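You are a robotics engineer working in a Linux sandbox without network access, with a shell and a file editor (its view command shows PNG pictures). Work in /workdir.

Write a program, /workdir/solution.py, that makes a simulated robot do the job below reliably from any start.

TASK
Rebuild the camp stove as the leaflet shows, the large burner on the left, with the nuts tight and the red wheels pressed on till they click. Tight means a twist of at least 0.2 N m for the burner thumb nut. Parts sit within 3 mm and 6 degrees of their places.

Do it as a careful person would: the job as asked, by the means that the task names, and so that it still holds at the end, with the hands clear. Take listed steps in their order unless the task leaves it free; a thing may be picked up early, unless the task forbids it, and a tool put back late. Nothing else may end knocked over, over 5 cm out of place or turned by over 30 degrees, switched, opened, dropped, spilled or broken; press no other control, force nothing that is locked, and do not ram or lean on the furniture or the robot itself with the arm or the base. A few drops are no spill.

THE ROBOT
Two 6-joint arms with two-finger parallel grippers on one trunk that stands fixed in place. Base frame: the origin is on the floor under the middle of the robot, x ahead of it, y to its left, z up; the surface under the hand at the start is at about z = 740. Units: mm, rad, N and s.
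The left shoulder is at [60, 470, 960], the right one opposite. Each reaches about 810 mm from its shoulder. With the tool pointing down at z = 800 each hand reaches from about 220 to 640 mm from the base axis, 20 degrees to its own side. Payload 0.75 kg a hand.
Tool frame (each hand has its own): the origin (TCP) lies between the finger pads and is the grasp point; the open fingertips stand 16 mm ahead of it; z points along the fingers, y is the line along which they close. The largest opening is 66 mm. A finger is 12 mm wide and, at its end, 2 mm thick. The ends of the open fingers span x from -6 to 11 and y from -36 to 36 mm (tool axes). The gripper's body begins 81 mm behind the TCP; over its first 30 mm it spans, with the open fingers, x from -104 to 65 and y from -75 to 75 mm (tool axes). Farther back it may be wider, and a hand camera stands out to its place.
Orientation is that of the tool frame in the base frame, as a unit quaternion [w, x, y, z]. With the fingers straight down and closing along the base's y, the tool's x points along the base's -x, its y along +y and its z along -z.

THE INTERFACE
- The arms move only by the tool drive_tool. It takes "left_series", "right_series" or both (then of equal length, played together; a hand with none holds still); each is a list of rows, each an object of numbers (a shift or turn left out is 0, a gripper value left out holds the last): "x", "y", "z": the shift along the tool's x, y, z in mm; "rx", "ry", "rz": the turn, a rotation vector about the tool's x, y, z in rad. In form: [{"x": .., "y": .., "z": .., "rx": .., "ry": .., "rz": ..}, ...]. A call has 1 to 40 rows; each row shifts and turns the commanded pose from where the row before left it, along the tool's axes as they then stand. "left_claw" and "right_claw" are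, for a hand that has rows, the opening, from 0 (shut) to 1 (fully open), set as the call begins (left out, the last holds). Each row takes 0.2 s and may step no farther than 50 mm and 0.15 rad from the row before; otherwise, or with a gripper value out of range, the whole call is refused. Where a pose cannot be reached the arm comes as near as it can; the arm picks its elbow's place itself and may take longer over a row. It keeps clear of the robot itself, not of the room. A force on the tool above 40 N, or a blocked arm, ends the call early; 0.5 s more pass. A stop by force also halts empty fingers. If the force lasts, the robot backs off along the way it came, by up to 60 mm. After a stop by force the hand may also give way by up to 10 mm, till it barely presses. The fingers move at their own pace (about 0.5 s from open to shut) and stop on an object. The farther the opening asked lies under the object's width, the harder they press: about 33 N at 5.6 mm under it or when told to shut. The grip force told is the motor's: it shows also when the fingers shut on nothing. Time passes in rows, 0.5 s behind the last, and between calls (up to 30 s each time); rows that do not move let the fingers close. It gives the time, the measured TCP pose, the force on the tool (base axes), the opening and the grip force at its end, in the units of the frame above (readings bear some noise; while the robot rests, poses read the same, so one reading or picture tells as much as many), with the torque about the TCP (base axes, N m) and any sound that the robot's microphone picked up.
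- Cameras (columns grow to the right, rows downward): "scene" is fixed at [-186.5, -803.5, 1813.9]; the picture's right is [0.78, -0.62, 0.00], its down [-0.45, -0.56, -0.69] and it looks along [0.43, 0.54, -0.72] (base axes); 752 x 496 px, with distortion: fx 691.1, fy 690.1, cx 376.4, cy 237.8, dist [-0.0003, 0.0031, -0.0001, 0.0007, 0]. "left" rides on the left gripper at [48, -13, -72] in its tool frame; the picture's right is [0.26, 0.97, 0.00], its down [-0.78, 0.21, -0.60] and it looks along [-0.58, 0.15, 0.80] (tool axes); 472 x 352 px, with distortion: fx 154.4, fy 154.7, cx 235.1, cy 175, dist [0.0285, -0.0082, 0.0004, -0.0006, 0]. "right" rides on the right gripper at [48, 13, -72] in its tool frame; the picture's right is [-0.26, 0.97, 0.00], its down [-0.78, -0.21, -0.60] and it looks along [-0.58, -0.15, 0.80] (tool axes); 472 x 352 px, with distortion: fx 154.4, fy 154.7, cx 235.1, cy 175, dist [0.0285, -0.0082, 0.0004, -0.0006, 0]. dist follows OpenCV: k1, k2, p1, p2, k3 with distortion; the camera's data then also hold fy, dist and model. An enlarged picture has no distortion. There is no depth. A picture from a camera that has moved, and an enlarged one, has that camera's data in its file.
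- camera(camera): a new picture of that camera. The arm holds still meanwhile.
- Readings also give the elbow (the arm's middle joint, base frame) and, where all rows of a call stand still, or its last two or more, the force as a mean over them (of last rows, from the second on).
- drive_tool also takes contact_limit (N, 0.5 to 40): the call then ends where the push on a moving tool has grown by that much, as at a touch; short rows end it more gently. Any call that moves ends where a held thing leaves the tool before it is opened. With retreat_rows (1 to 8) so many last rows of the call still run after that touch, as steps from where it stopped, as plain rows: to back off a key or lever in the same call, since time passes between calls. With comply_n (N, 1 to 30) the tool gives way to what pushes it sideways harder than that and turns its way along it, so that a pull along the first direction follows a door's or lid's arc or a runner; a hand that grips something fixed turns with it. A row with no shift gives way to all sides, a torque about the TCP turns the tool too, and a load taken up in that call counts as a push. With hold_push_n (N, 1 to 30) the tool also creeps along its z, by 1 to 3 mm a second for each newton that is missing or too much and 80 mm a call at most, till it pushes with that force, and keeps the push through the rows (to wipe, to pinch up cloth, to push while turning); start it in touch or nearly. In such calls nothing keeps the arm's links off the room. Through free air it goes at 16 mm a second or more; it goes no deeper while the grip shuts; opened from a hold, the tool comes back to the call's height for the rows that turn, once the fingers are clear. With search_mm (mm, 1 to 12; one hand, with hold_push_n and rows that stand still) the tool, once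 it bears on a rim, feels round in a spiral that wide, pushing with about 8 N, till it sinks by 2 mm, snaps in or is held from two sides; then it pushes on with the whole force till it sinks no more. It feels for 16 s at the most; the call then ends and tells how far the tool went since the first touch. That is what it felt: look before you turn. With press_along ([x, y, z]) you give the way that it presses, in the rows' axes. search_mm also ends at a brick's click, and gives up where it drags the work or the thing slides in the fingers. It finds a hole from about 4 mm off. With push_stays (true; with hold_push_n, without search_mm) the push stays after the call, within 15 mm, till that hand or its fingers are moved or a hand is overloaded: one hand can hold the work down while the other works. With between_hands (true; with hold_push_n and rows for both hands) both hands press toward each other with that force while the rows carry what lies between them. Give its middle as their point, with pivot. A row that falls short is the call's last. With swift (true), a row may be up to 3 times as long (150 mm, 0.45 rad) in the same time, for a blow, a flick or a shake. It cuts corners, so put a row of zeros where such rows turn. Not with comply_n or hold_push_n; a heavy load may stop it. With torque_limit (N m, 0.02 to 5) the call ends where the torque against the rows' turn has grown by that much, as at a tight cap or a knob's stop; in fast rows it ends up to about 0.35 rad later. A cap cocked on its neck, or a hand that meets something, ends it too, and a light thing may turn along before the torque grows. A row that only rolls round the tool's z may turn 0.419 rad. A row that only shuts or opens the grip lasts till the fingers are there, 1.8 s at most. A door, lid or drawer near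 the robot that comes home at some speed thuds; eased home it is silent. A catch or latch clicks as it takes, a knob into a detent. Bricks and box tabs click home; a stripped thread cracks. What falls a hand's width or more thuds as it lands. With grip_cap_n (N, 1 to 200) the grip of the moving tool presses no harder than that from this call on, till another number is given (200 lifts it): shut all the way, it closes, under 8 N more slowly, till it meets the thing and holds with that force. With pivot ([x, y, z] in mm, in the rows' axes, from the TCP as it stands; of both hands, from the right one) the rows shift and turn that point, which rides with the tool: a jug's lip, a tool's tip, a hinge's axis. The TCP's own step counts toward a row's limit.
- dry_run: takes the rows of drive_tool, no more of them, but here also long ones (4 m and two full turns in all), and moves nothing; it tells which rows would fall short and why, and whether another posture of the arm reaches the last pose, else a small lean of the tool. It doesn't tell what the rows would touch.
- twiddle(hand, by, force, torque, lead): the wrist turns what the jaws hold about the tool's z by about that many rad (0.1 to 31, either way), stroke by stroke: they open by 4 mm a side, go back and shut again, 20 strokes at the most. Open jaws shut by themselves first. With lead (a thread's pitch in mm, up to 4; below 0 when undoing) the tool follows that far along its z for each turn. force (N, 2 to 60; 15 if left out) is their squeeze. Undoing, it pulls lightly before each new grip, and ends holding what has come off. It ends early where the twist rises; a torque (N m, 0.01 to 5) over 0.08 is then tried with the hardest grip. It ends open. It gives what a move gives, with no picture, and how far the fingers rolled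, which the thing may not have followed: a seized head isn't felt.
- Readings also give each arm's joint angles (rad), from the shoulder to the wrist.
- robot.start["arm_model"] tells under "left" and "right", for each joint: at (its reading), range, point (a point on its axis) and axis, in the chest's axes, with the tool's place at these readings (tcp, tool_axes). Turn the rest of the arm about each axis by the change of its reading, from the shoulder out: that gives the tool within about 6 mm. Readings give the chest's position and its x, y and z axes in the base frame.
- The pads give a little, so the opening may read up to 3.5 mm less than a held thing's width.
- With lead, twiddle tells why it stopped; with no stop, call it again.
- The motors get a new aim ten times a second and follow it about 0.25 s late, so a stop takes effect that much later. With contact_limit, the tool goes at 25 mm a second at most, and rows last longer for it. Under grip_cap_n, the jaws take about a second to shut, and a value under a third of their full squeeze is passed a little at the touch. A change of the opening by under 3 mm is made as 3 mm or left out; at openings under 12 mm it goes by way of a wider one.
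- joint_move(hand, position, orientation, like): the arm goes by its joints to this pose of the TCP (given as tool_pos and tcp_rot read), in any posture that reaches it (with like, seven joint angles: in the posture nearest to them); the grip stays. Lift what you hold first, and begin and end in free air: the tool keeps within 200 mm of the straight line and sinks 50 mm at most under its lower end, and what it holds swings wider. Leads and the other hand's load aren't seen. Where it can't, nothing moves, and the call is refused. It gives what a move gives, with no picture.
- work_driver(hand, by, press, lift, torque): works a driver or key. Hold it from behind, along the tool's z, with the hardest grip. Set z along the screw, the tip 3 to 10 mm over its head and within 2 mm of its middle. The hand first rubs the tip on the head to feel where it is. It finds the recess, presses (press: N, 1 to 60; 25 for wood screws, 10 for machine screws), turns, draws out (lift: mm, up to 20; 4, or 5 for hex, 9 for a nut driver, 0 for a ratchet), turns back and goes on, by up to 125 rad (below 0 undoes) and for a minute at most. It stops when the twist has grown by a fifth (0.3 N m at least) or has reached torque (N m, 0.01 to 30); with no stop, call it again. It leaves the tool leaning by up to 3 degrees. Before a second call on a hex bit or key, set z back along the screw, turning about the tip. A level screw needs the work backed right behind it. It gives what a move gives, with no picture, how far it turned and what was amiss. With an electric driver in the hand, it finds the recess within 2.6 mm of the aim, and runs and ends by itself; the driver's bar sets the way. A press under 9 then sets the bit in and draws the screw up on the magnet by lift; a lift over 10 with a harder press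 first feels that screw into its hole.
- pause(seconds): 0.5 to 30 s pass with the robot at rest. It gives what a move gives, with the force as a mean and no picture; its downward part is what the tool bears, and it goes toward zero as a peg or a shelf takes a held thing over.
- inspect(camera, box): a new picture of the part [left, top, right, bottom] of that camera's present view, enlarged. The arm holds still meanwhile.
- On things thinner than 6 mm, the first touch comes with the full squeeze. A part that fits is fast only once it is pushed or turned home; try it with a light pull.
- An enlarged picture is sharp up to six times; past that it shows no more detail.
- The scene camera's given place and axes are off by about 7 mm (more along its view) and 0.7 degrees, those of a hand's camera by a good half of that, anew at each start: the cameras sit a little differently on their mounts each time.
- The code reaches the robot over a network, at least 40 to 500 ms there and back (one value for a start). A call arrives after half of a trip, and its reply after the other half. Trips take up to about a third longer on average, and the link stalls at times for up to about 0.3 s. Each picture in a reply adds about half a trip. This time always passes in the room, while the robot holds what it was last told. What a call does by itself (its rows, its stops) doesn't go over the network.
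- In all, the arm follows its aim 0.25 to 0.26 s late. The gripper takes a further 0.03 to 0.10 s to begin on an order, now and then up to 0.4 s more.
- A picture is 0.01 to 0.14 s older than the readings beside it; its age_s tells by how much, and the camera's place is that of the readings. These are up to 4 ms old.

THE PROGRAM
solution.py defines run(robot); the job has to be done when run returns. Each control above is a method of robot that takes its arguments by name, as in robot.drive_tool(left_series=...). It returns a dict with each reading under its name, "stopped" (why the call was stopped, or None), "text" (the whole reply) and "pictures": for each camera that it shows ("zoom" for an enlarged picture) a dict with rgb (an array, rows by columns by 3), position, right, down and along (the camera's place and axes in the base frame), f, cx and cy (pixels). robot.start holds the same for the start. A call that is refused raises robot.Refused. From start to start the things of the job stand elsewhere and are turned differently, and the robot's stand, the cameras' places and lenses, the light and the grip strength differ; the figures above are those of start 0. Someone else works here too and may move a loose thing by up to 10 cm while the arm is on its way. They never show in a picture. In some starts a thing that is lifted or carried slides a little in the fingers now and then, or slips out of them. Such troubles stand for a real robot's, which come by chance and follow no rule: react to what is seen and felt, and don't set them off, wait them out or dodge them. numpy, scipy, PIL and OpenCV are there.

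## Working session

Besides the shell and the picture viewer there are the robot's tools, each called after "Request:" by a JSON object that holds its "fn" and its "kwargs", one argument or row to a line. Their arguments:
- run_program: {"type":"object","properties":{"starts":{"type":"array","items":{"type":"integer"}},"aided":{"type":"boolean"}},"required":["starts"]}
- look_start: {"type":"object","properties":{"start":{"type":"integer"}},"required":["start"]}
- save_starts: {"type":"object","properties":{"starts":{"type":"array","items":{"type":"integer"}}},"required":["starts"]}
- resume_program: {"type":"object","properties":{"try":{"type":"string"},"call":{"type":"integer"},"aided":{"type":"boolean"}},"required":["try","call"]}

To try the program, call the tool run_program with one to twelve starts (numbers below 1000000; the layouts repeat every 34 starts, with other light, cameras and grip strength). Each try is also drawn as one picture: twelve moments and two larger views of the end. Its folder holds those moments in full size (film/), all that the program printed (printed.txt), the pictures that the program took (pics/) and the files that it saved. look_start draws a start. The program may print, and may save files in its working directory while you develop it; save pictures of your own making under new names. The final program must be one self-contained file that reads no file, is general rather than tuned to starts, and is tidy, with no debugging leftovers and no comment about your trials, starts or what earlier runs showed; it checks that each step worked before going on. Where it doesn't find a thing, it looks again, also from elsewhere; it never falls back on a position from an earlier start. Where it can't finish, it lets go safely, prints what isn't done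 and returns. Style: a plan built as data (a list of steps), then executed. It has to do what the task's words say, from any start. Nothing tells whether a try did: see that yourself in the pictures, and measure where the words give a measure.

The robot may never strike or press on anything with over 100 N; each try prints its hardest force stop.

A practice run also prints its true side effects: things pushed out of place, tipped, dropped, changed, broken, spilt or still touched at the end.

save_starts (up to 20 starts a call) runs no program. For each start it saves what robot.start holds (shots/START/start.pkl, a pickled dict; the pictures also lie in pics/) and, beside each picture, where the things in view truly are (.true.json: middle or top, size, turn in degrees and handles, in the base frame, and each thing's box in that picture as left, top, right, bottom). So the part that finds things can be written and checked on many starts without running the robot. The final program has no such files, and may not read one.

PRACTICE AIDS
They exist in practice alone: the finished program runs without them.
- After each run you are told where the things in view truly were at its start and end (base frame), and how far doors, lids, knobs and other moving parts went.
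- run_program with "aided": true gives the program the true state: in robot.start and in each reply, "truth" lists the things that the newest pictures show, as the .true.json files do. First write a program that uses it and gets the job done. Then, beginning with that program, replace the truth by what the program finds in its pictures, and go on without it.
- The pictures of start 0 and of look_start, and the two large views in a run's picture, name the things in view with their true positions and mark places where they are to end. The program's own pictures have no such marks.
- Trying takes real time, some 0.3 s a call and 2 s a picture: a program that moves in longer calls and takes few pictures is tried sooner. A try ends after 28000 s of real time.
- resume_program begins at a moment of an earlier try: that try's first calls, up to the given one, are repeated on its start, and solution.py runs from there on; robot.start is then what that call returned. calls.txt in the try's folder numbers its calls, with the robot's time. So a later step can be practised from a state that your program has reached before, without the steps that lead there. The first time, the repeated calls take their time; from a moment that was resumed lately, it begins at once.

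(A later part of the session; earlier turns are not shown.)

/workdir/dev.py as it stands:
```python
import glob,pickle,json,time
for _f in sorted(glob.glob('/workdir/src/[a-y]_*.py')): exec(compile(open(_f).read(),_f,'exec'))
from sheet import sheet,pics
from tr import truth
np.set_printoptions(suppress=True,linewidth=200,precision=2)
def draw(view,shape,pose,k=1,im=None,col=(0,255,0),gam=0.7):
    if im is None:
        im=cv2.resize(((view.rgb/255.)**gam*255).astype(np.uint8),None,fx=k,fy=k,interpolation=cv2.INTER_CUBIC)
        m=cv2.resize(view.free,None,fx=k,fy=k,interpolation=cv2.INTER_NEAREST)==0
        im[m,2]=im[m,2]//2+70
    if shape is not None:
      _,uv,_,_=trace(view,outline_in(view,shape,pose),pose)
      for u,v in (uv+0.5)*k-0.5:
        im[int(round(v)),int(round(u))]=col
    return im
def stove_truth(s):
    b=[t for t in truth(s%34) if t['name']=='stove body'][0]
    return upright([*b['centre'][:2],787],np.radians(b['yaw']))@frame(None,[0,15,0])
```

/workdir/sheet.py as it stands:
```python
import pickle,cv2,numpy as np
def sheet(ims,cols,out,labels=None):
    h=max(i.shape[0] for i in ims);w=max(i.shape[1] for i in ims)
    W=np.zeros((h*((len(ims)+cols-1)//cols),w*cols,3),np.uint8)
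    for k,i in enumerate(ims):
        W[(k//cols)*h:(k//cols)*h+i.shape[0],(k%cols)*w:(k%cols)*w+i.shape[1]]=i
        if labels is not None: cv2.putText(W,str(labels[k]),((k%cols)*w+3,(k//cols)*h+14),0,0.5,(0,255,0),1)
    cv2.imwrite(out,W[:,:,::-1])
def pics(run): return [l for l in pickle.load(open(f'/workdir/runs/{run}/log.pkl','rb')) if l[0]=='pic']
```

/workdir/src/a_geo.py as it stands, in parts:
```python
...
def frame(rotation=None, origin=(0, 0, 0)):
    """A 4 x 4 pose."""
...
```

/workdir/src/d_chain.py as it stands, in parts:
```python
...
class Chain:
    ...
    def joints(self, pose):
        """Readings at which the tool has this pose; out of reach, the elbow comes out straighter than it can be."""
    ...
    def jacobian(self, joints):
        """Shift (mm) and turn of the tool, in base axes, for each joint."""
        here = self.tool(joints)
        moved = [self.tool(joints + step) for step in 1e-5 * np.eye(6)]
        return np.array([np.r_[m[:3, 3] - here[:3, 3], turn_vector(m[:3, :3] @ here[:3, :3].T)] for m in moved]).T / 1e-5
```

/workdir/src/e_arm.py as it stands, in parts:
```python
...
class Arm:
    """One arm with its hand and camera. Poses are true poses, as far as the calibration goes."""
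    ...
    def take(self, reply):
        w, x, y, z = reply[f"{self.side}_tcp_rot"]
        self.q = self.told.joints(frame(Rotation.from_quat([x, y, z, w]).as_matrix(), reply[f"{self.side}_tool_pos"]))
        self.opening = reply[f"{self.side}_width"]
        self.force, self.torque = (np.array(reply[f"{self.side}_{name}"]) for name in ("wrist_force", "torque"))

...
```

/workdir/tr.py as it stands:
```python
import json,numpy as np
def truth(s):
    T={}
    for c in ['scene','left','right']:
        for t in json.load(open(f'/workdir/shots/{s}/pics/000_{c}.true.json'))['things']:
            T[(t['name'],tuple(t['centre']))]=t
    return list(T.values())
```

View /tmp/a.png

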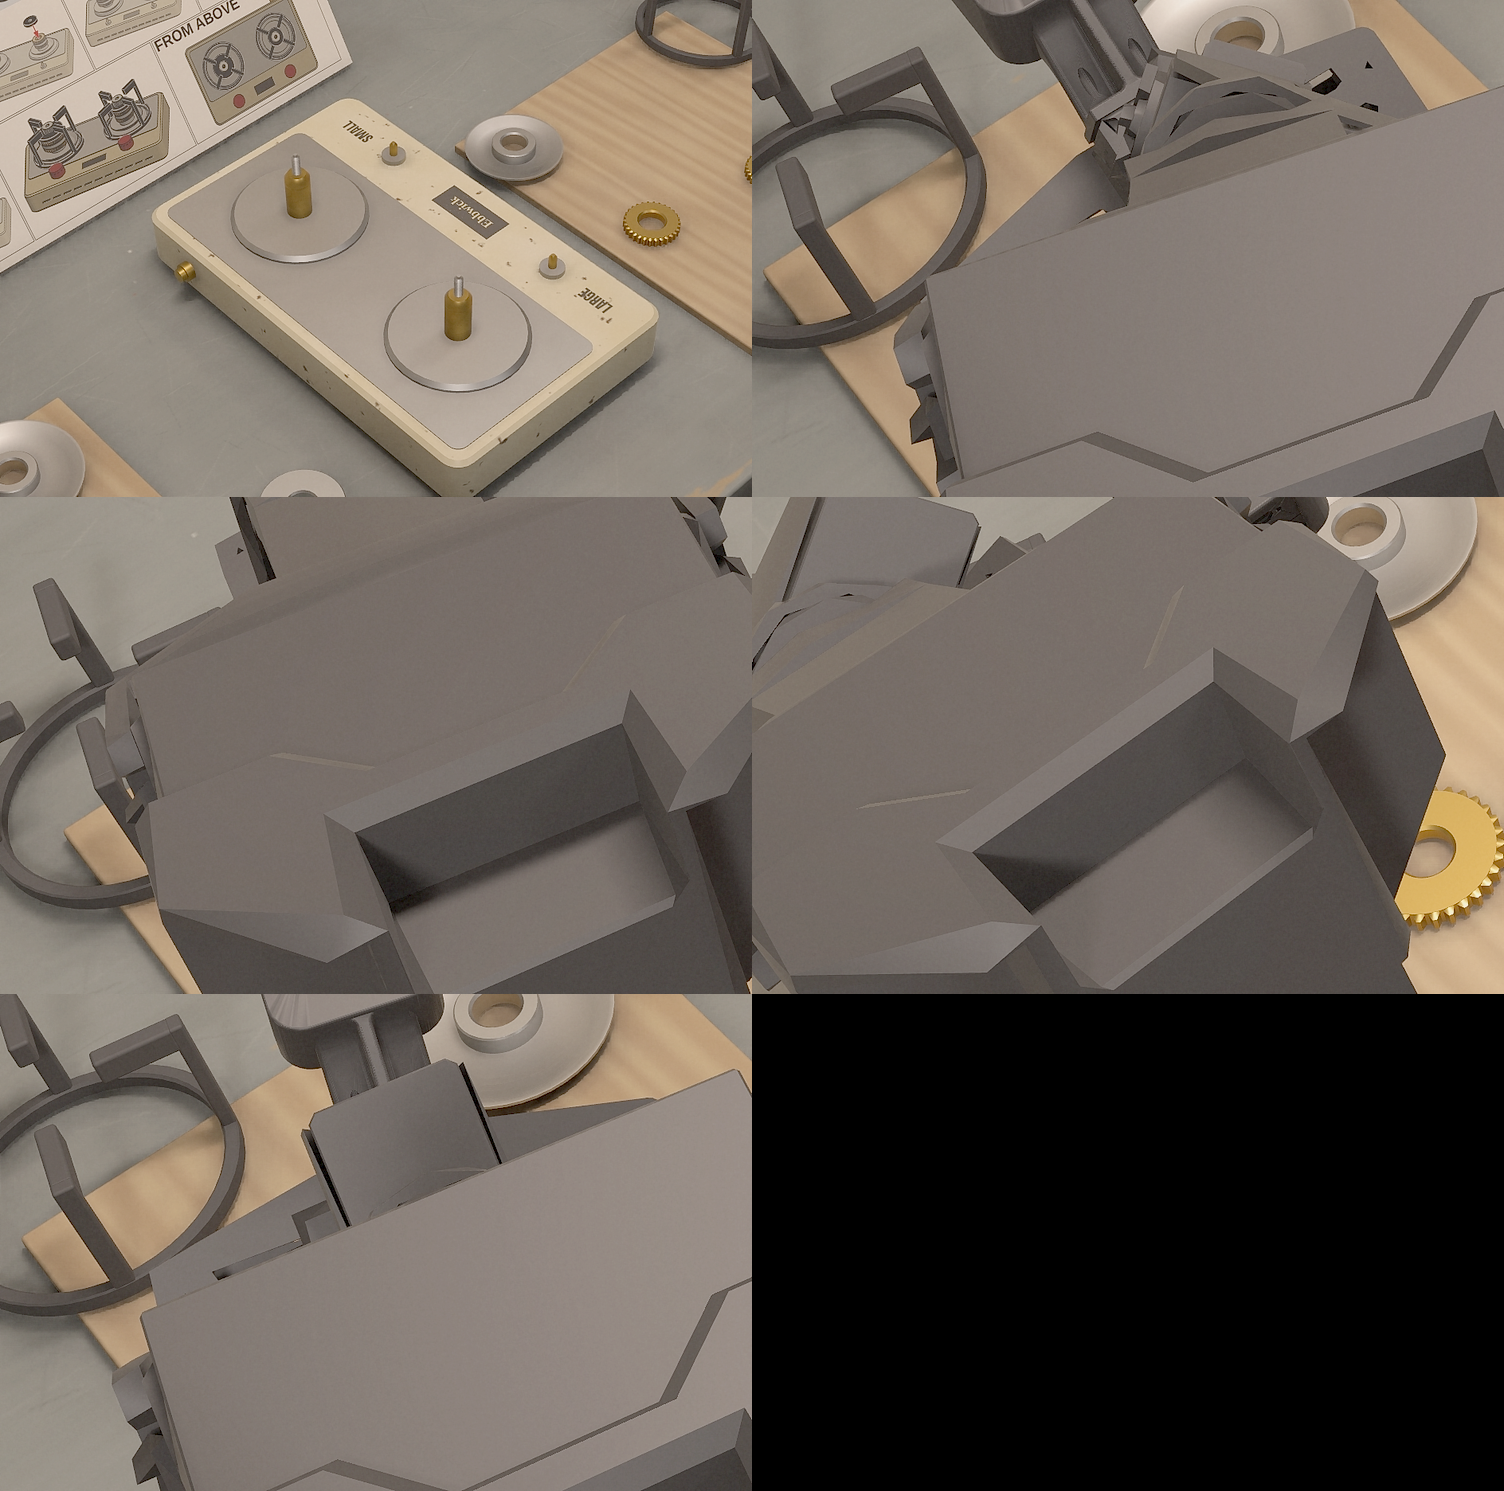

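```bash
cd /workdir; cat > kp.py <<'E'
from dev import *
class R: pass
for n in (4,6,8,10,14,19,25,30):
    r=R();r.start=pickle.load(open(f'shots/{n}/start.pkl','rb'))
    L=[l for l in pickle.load(open(f'runs/009_start{n}/log.pkl','rb')) if l[0]=='move']
    for side in ('left','right'):
        a=Arm(r,side);X=[];Y=[];Q=[]
        for l in L:
            if l[1]!=side: continue
            if l[4]['stopped']: break
            a.take(l[4]);c=a.told.joints(frame(l[3],l[2]))
            if c[2]<.35 or c[1]>1.2: break
            J=a.told.jacobian(a.q);tau=J[:3].T@a.force/1000+J[3:].T@a.torque
            X.append(c-a.q);Y.append(tau);Q.append(a.q)
        X,Y,Q=map(np.array,(X,Y,Q));out=[]
        if len(X)<8: continue
        for j in range(6):
            A=np.c_[X[:,j],np.ones(len(X))]
            if j==1: A=np.c_[A,np.sin(Q[:,1]+.2),np.sin(Q[:,1]+Q[:,2])]
            if j==2: A=np.c_[A,np.sin(Q[:,1]+Q[:,2])]
            k=np.linalg.lstsq(A,Y[:,j],rcond=None)[0];out.append(f'{k[0]:.0f}±{np.std(A@k-Y[:,j]):.2f}/{np.std(Y[:,j]):.2f}'+(str(k[1:].round(1)) if j in(1,2) else ''))
        print(n,side,len(X),*out)
E
python3 kp.py
```

```text
4 left 14 -4±0.33/0.33 44±0.37/0.92[ 2.9  1.5 -3.1] -123±2.45/3.51[-54.9  55.7] -1±0.07/0.07 -37±2.56/2.57 1±0.02/0.02
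4 right 51 -12±0.30/0.31 -24±1.17/1.43[-2.8 -0.9  3.8] -114±1.71/2.47[-5.2  5.6] 0±0.10/0.10 31±1.31/1.35 -0±0.03/0.03
6 left 14 -35±0.25/0.29 39±0.47/0.91[ 5.4  0.8 -4.9] -161±2.10/3.38[-47.1  48.3] 0±0.13/0.13 31±2.51/2.53 -1±0.03/0.03
6 right 14 -25±0.22/0.26 40±0.52/0.88[ 9.5  0.  -9.3] -191±1.56/2.93[-25.9  25.2] 2±0.11/0.12 -4±2.16/2.16 -1±0.03/0.03
8 left 14 4±0.21/0.22 36±0.43/0.76[ 13.1   0.6 -12.7] -62±2.69/3.30[-36.3  37.6] -10±0.07/0.10 26±2.43/2.44 -0±0.02/0.02
8 right 33 2±0.22/0.22 -10±1.24/1.44[-3.9  0.1  4.7] -44±2.60/3.04[-7.5  8.1] 0±0.12/0.12 0±2.06/2.06 -0±0.03/0.03
10 left 14 -8±0.46/0.47 44±0.34/0.76[ 21.4   0.6 -21.3] -109±2.50/2.98[-26.2  26.9] -9±0.13/0.14 -93±2.20/2.30 1±0.02/0.02
10 right 14 -18±0.35/0.36 21±0.49/0.67[ 2.1  0.3 -1.3] -114±2.12/3.12[-53.6  54.8] 3±0.08/0.08 12±2.40/2.40 0±0.02/0.02
14 left 14 -19±0.32/0.34 43±0.46/0.90[ 8.8  0.8 -8.4] -199±2.43/3.26[-50.1  51.8] -4±0.14/0.15 -100±2.22/2.44 0±0.02/0.02
14 right 14 -9±0.37/0.38 54±0.37/0.99[ 9.3  1.5 -9.1] -62±2.83/3.38[-56.7  58.5] -4±0.12/0.12 -56±2.43/2.49 -0±0.02/0.02
19 left 51 1±0.28/0.28 -7±1.21/1.43[-4.1 -0.7  5.4] -46±2.10/2.44[-4.6  5.3] 0±0.10/0.10 6±1.55/1.57 0±0.02/0.02
19 right 51 -30±0.29/0.30 -17±1.21/1.45[-3.9 -0.9  5.2] -125±1.68/2.36[-5.2  6.1] -0±0.11/0.11 39±1.50/1.55 0±0.02/0.02
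25 left 14 -14±0.29/0.30 49±0.65/1.02[ 21.1   0.6 -21. ] -221±1.85/2.90[-14.9  14.6] -1±0.13/0.13 -30±2.14/2.16 0±0.02/0.02
25 right 14 -23±0.29/0.31 49±0.34/0.88[ 7.1  0.3 -6.6] -176±1.74/2.99[-44.2  45.6] -5±0.10/0.10 -42±2.15/2.18 2±0.03/0.03
30 left 14 -15±0.34/0.35 41±0.51/0.88[ 9.  -0.2 -8.4] -132±2.37/3.28[-42.1  42. ] -0±0.10/0.10 1±2.48/2.48 -0±0.02/0.02
30 right 14 -23±0.26/0.26 19±1.04/1.13[ 14.   -0.7 -13.9] -214±1.53/2.87[-5.   5.5] -1±0.10/0.10 -7±1.97/1.97 1±0.03/0.03
```

```bash
cd /workdir; cat > kp.py <<'E'
from dev import *
class R: pass
for n in (4,19):
    r=R();r.start=pickle.load(open(f'shots/{n}/start.pkl','rb'))
    L=[l for l in pickle.load(open(f'runs/009_start{n}/log.pkl','rb')) if l[0]=='move']
    for side in ('right',):
        a=Arm(r,side);X=[];Y=[];Q=[];Z=[]
        for l in L:
            if l[1]!=side: continue
            if l[4]['stopped']: break
            a.take(l[4]);c=a.told.joints(frame(l[3],l[2]))
            if c[2]<.35 or c[1]>1.2: break
            J=a.told.jacobian(a.q);tau=J[:3].T@a.force/1000+J[3:].T@a.torque
            if len(X)<26: print((1000*(c-a.q)).round(0),a.force,a.torque,tau)
            X.append(c-a.q)
E
python3 kp.py
```

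```text
[ -4. -20.   9.  -4.   5.  -2.] [6.8 0.5 3.4] [-0.05  0.19 -0.02] [ 0.16 -0.25 -2.47  0.1  -1.16  0.02]
[  8.  13. -17.  -4.  10.   0.] [-7.3 -1.9 -5.1] [-0.02 -0.22 -0.07] [-0.37  0.45  2.65 -0.25  1.29  0.07]
[ -6.  19. -18.  -2. -15.  -8.] [-8.8 -0.4 -4.3] [-0.06  0.19  0.02] [ 0.29  1.01  3.32 -0.01  2.13 -0.02]
[-4.  5. -8.  0.  0.  0.] [-11.1 -10.3  -6.2] [ 0.07 -0.06  0.08] [-0.52  1.73  3.83  0.03  3.15 -0.06]
[ -2. -28.   5.  15.   9.   1.] [10.1 10.7  6.3] [ 0.13 -0.21  0.01] [-0.03 -1.5  -3.94 -0.1  -3.16 -0.01]
[ -8.   0.  28.   7. -22. -11.] [1.7 1.9 3.6] [-0.15  0.14 -0.01] [ 0.15 -1.51 -1.5   0.04 -0.31  0.01]
[ -8.   2.  21.   7. -15. -10.] [0.9 0.9 3.7] [-0.15  0.09 -0.01] [ 0.04 -1.59 -1.25 -0.04 -0.09  0.01]
[ -3. -27.   9.   9.  -7. -11.] [ 7.9  6.6 -0.3] [-0.1   0.08  0.01] [-0.04 -0.15 -2.79  0.11 -1.92  0.  ]
[ -2. -27.   7.   6.  -4.  -6.] [ 9.2  7.3 -0.1] [-0.09  0.22  0.01] [-0.18 -0.21 -3.17  0.17 -2.11  0.02]
[  1.   8. -13.   5.   5.   4.] [-7.7 -8.6 -2.1] [ 0.22 -0.1   0.04] [-0.7   1.11  3.72  0.03  2.1  -0.  ]
[-0.  5. -8.  6.  1. -1.] [-6.4 -7.5 -1.8] [ 0.21 -0.16  0.06] [-0.69  0.88  3.1  -0.05  1.72 -0.02]
[ -4. -26.  11.  15.  -8. -11.] [ 7.   6.4 -0.8] [-0.14  0.14  0.02] [ 0.18  0.21 -2.56  0.   -1.41 -0.03]
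[ -3. -25.   9.  12.  -8. -13.] [ 7.   7.5 -0.2] [-0.17  0.14 -0.01] [ 0.54 -0.09 -2.99  0.09 -1.58 -0.01]
[ -3. -24.   7.  12.  -7. -13.] [ 6.4  5.5 -0.9] [-0.16  0.12  0.  ] [ 0.02  0.29 -2.2  -0.04 -1.22 -0.02]
[  0. -14.  28.  -6. -14.   6.] [-15.   -3.6  -3.1] [ 0.08 -0.05  0.  ] [-0.14  2.08  4.04  0.01  3.02 -0.  ]
[  0.   2.  23.  -5. -17.   5.] [4.1 0.7 3.1] [0.  0.2 0. ] [-0.11 -2.09 -1.91  0.01 -0.64  0.  ]
[ -1. -33.  -6.  -6.   4.   0.] [-4.1 -2.  -4.6] [ 0.14 -0.22  0.04] [-0.53  2.48  2.08 -0.13  0.61 -0.04]
[ -3. -26.  11.  -2. -17.   0.] [11.3  3.4 -1.2] [-0.06  0.08 -0.02] [ 0.43  0.24 -2.99  0.07 -1.84 -0.  ]
[ -3.  19.   3. -13. -18.  12.] [2.3 0.8 2.2] [-0.04  0.21  0.02] [ 0.17 -1.3  -1.4   0.01 -0.43 -0.01]
[ -1. -15. -21.  -8.   1.   6.] [-2.   0.3 -4.5] [ 0.05 -0.13 -0.01] [0.38 2.33 2.1  0.1  0.64 0.02]
[  2. -17.   3.   4.  11.  -3.] [ 8.8  2.1 -1.2] [ 0.01 -0.22  0.02] [-0.26 -0.09 -2.83 -0.21 -2.01 -0.02]
[-1. 22. -4.  4. -2. -7.] [1.7 0.7 3.4] [-0.05  0.22  0.03] [ 0.08 -1.27 -1.27  0.01 -0.15 -0.03]
[  0. -15. -13.   3.   6.  -6.] [-1.   0.3 -4.8] [ 0.04 -0.14 -0.01] [0.21 1.61 1.41 0.11 0.01 0.01]
[  1. -13.   7.   3.  -9.  -5.] [ 8.3  2.3 -0.4] [-0.04  0.13 -0.03] [-0.18 -0.01 -2.64 -0.02 -1.3   0.03]
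[   -2.    22.     9.  6276.    18. -6278.] [ 2.5 -0.1  4.9] [-0.02  0.14  0.02] [-0.3  -1.94 -2.12  0.    0.78 -0.  ]
[  0. -19. -10.   3.  10.  -6.] [-0.5 -1.3 -6.1] [ 0.09 -0.11 -0.03] [-0.41  2.04  2.29 -0.03  0.64  0.05]
[  1. -14.   8.  -3.  -9.   1.] [6.9 0.2 3.1] [-0.03  0.27 -0.01] [ 0.1  -0.07 -2.31  0.06 -1.1   0.01]
[ -0.  15. -14.  -2.   7. -12.] [-6.1 -1.1 -4.9] [ 0.06 -0.19 -0.04] [-0.13  0.55  2.37 -0.03  1.05  0.04]
[  1.  15. -15.  -5.  -8.   3.] [-8.5 -0.2 -3.3] [-0.08  0.2  -0.02] [ 0.3   0.64  2.92 -0.    2.02  0.01]
[ -0.  11. -16.   2.   3.   4.] [-10.6 -10.1  -7.9] [ 0.23 -0.17  0.08] [-0.64  2.53  4.18  0.09  2.97 -0.02]
[ -1. -38.  17.  11.   2.   0.] [10.6 10.5  4.9] [ 0.14 -0.19  0.04] [-0.25 -0.84 -3.55 -0.17 -3.19 -0.04]
[ -2.   1.   4.   5. -15. -10.] [-10.5  -9.4  -1.9] [-0.21  0.22  0.01] [-0.1   1.44  3.66 -0.05  3.12 -0.01]
[ -2.  -2.   8.   5. -10.  -6.] [-7.1 -5.  -0.3] [-0.15  0.2  -0.01] [0.46 0.48 2.05 0.2  1.98 0.01]
[ -5. -42.  16.  10. -10.  -9.] [12.3 10.2 -0.6] [-0.19  0.17  0.01] [-0.2  -0.19 -3.49  0.05 -2.93  0.02]
[ -4. -37.  11.   9.  -6.  -4.] [10.8 11.   0.7] [-0.19  0.17  0.04] [ 0.7  -0.85 -3.73  0.38 -2.8  -0.01]
[ 2.  2.  1.  2. -4.  0.] [-8.  -7.3 -2. ] [ 0.09 -0.03  0.04] [-0.12  1.3   3.11  0.16  2.1  -0.03]
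[ 1.  2.  1.  4. -3. -3.] [-6.5 -6.8 -1.4] [ 0.15 -0.03  0.03] [-0.45  0.9   2.54  0.06  1.77 -0.01]
[ -6. -32.   9.  22. -11. -18.] [8.3 7.9 0. ] [-0.19  0.16  0.  ] [ 0.27 -0.27 -3.15  0.01 -1.8  -0.02]
[ -6. -30.   6.  20.  -8. -16.] [ 7.5  7.1 -1. ] [-0.2   0.17 -0.03] [ 0.2   0.34 -2.44  0.02 -1.49  0.01]
[ -4. -29.   6.  19.  -9. -15.] [ 6.4  6.1 -1.2] [-0.2   0.1  -0.03] [ 0.19  0.46 -1.97 -0.02 -1.26 -0.01]
[-5. -2. 11.  3. -6. -3.] [-18.5  -4.9  -3.9] [ 0.03 -0.23 -0.02] [0.3  2.51 4.26 0.08 3.6  0.02]
[ -3.  -0.  26.   1. -19.  -2.] [3.2 1.8 3.6] [-0.13  0.23  0.  ] [ 0.47 -2.29 -1.76  0.1  -0.46 -0.  ]
[ -2. -48.  24.   1. -12.  -3.] [-1.5 -0.4 -5.1] [ 0.03 -0.21 -0.03] [-0.01  2.76  1.57 -0.02  0.06  0.03]
[  1. -34.  13.   2. -17.  -0.] [12.8  2.8 -1.2] [0.   0.2  0.01] [-0.48  0.27 -3.16 -0.06 -1.97  0.02]
[ -1.   8.  13.  -0. -14.   1.] [1.9 0.7 2.8] [-0.02  0.22  0.  ] [ 0.08 -1.63 -1.46  0.04 -0.42  0.02]
[  0. -33.  -5.   1.   5.  -2.] [ 0.2  0.7 -4.3] [ 0.03 -0.2   0.01] [ 0.35  2.17  1.29  0.04  0.16 -0.02]
[ 2. -3. -8.  6. 10. -2.] [-6.7 -1.2 -3.3] [ 0.08 -0.25 -0.04] [0.48 1.51 2.58 0.23 1.08 0.04]
[  2.  12.   9.   2. -11.   0.] [2.9 1.2 3.1] [-0.1   0.19 -0.02] [ 0.05 -1.68 -1.71  0.01 -0.42  0.02]
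[  2. -26. -14.   3.  11.  -2.] [-0.1 -0.8 -5.3] [ 0.04 -0.19  0.03] [-0.3   2.29  1.4  -0.17 -0.15 -0.03]
[  1. -23.   9.   2. -15.  -4.] [ 9.4  1.9 -1.2] [ 0.    0.23 -0.01] [-0.65  0.4  -2.46 -0.07 -1.31  0.05]
[ -3.  15.   8.  56. -14. -60.] [1.7 0.9 4.1] [-0.06  0.2  -0.02] [ 0.1  -1.95 -1.78  0.02 -0.55  0.02]
[ -4. -23. -10.  18.   5. -23.] [ 0.1 -0.9 -5.3] [ 0.02 -0.22  0.01] [-0.39  2.21  1.74 -0.13  0.36 -0.04]
```

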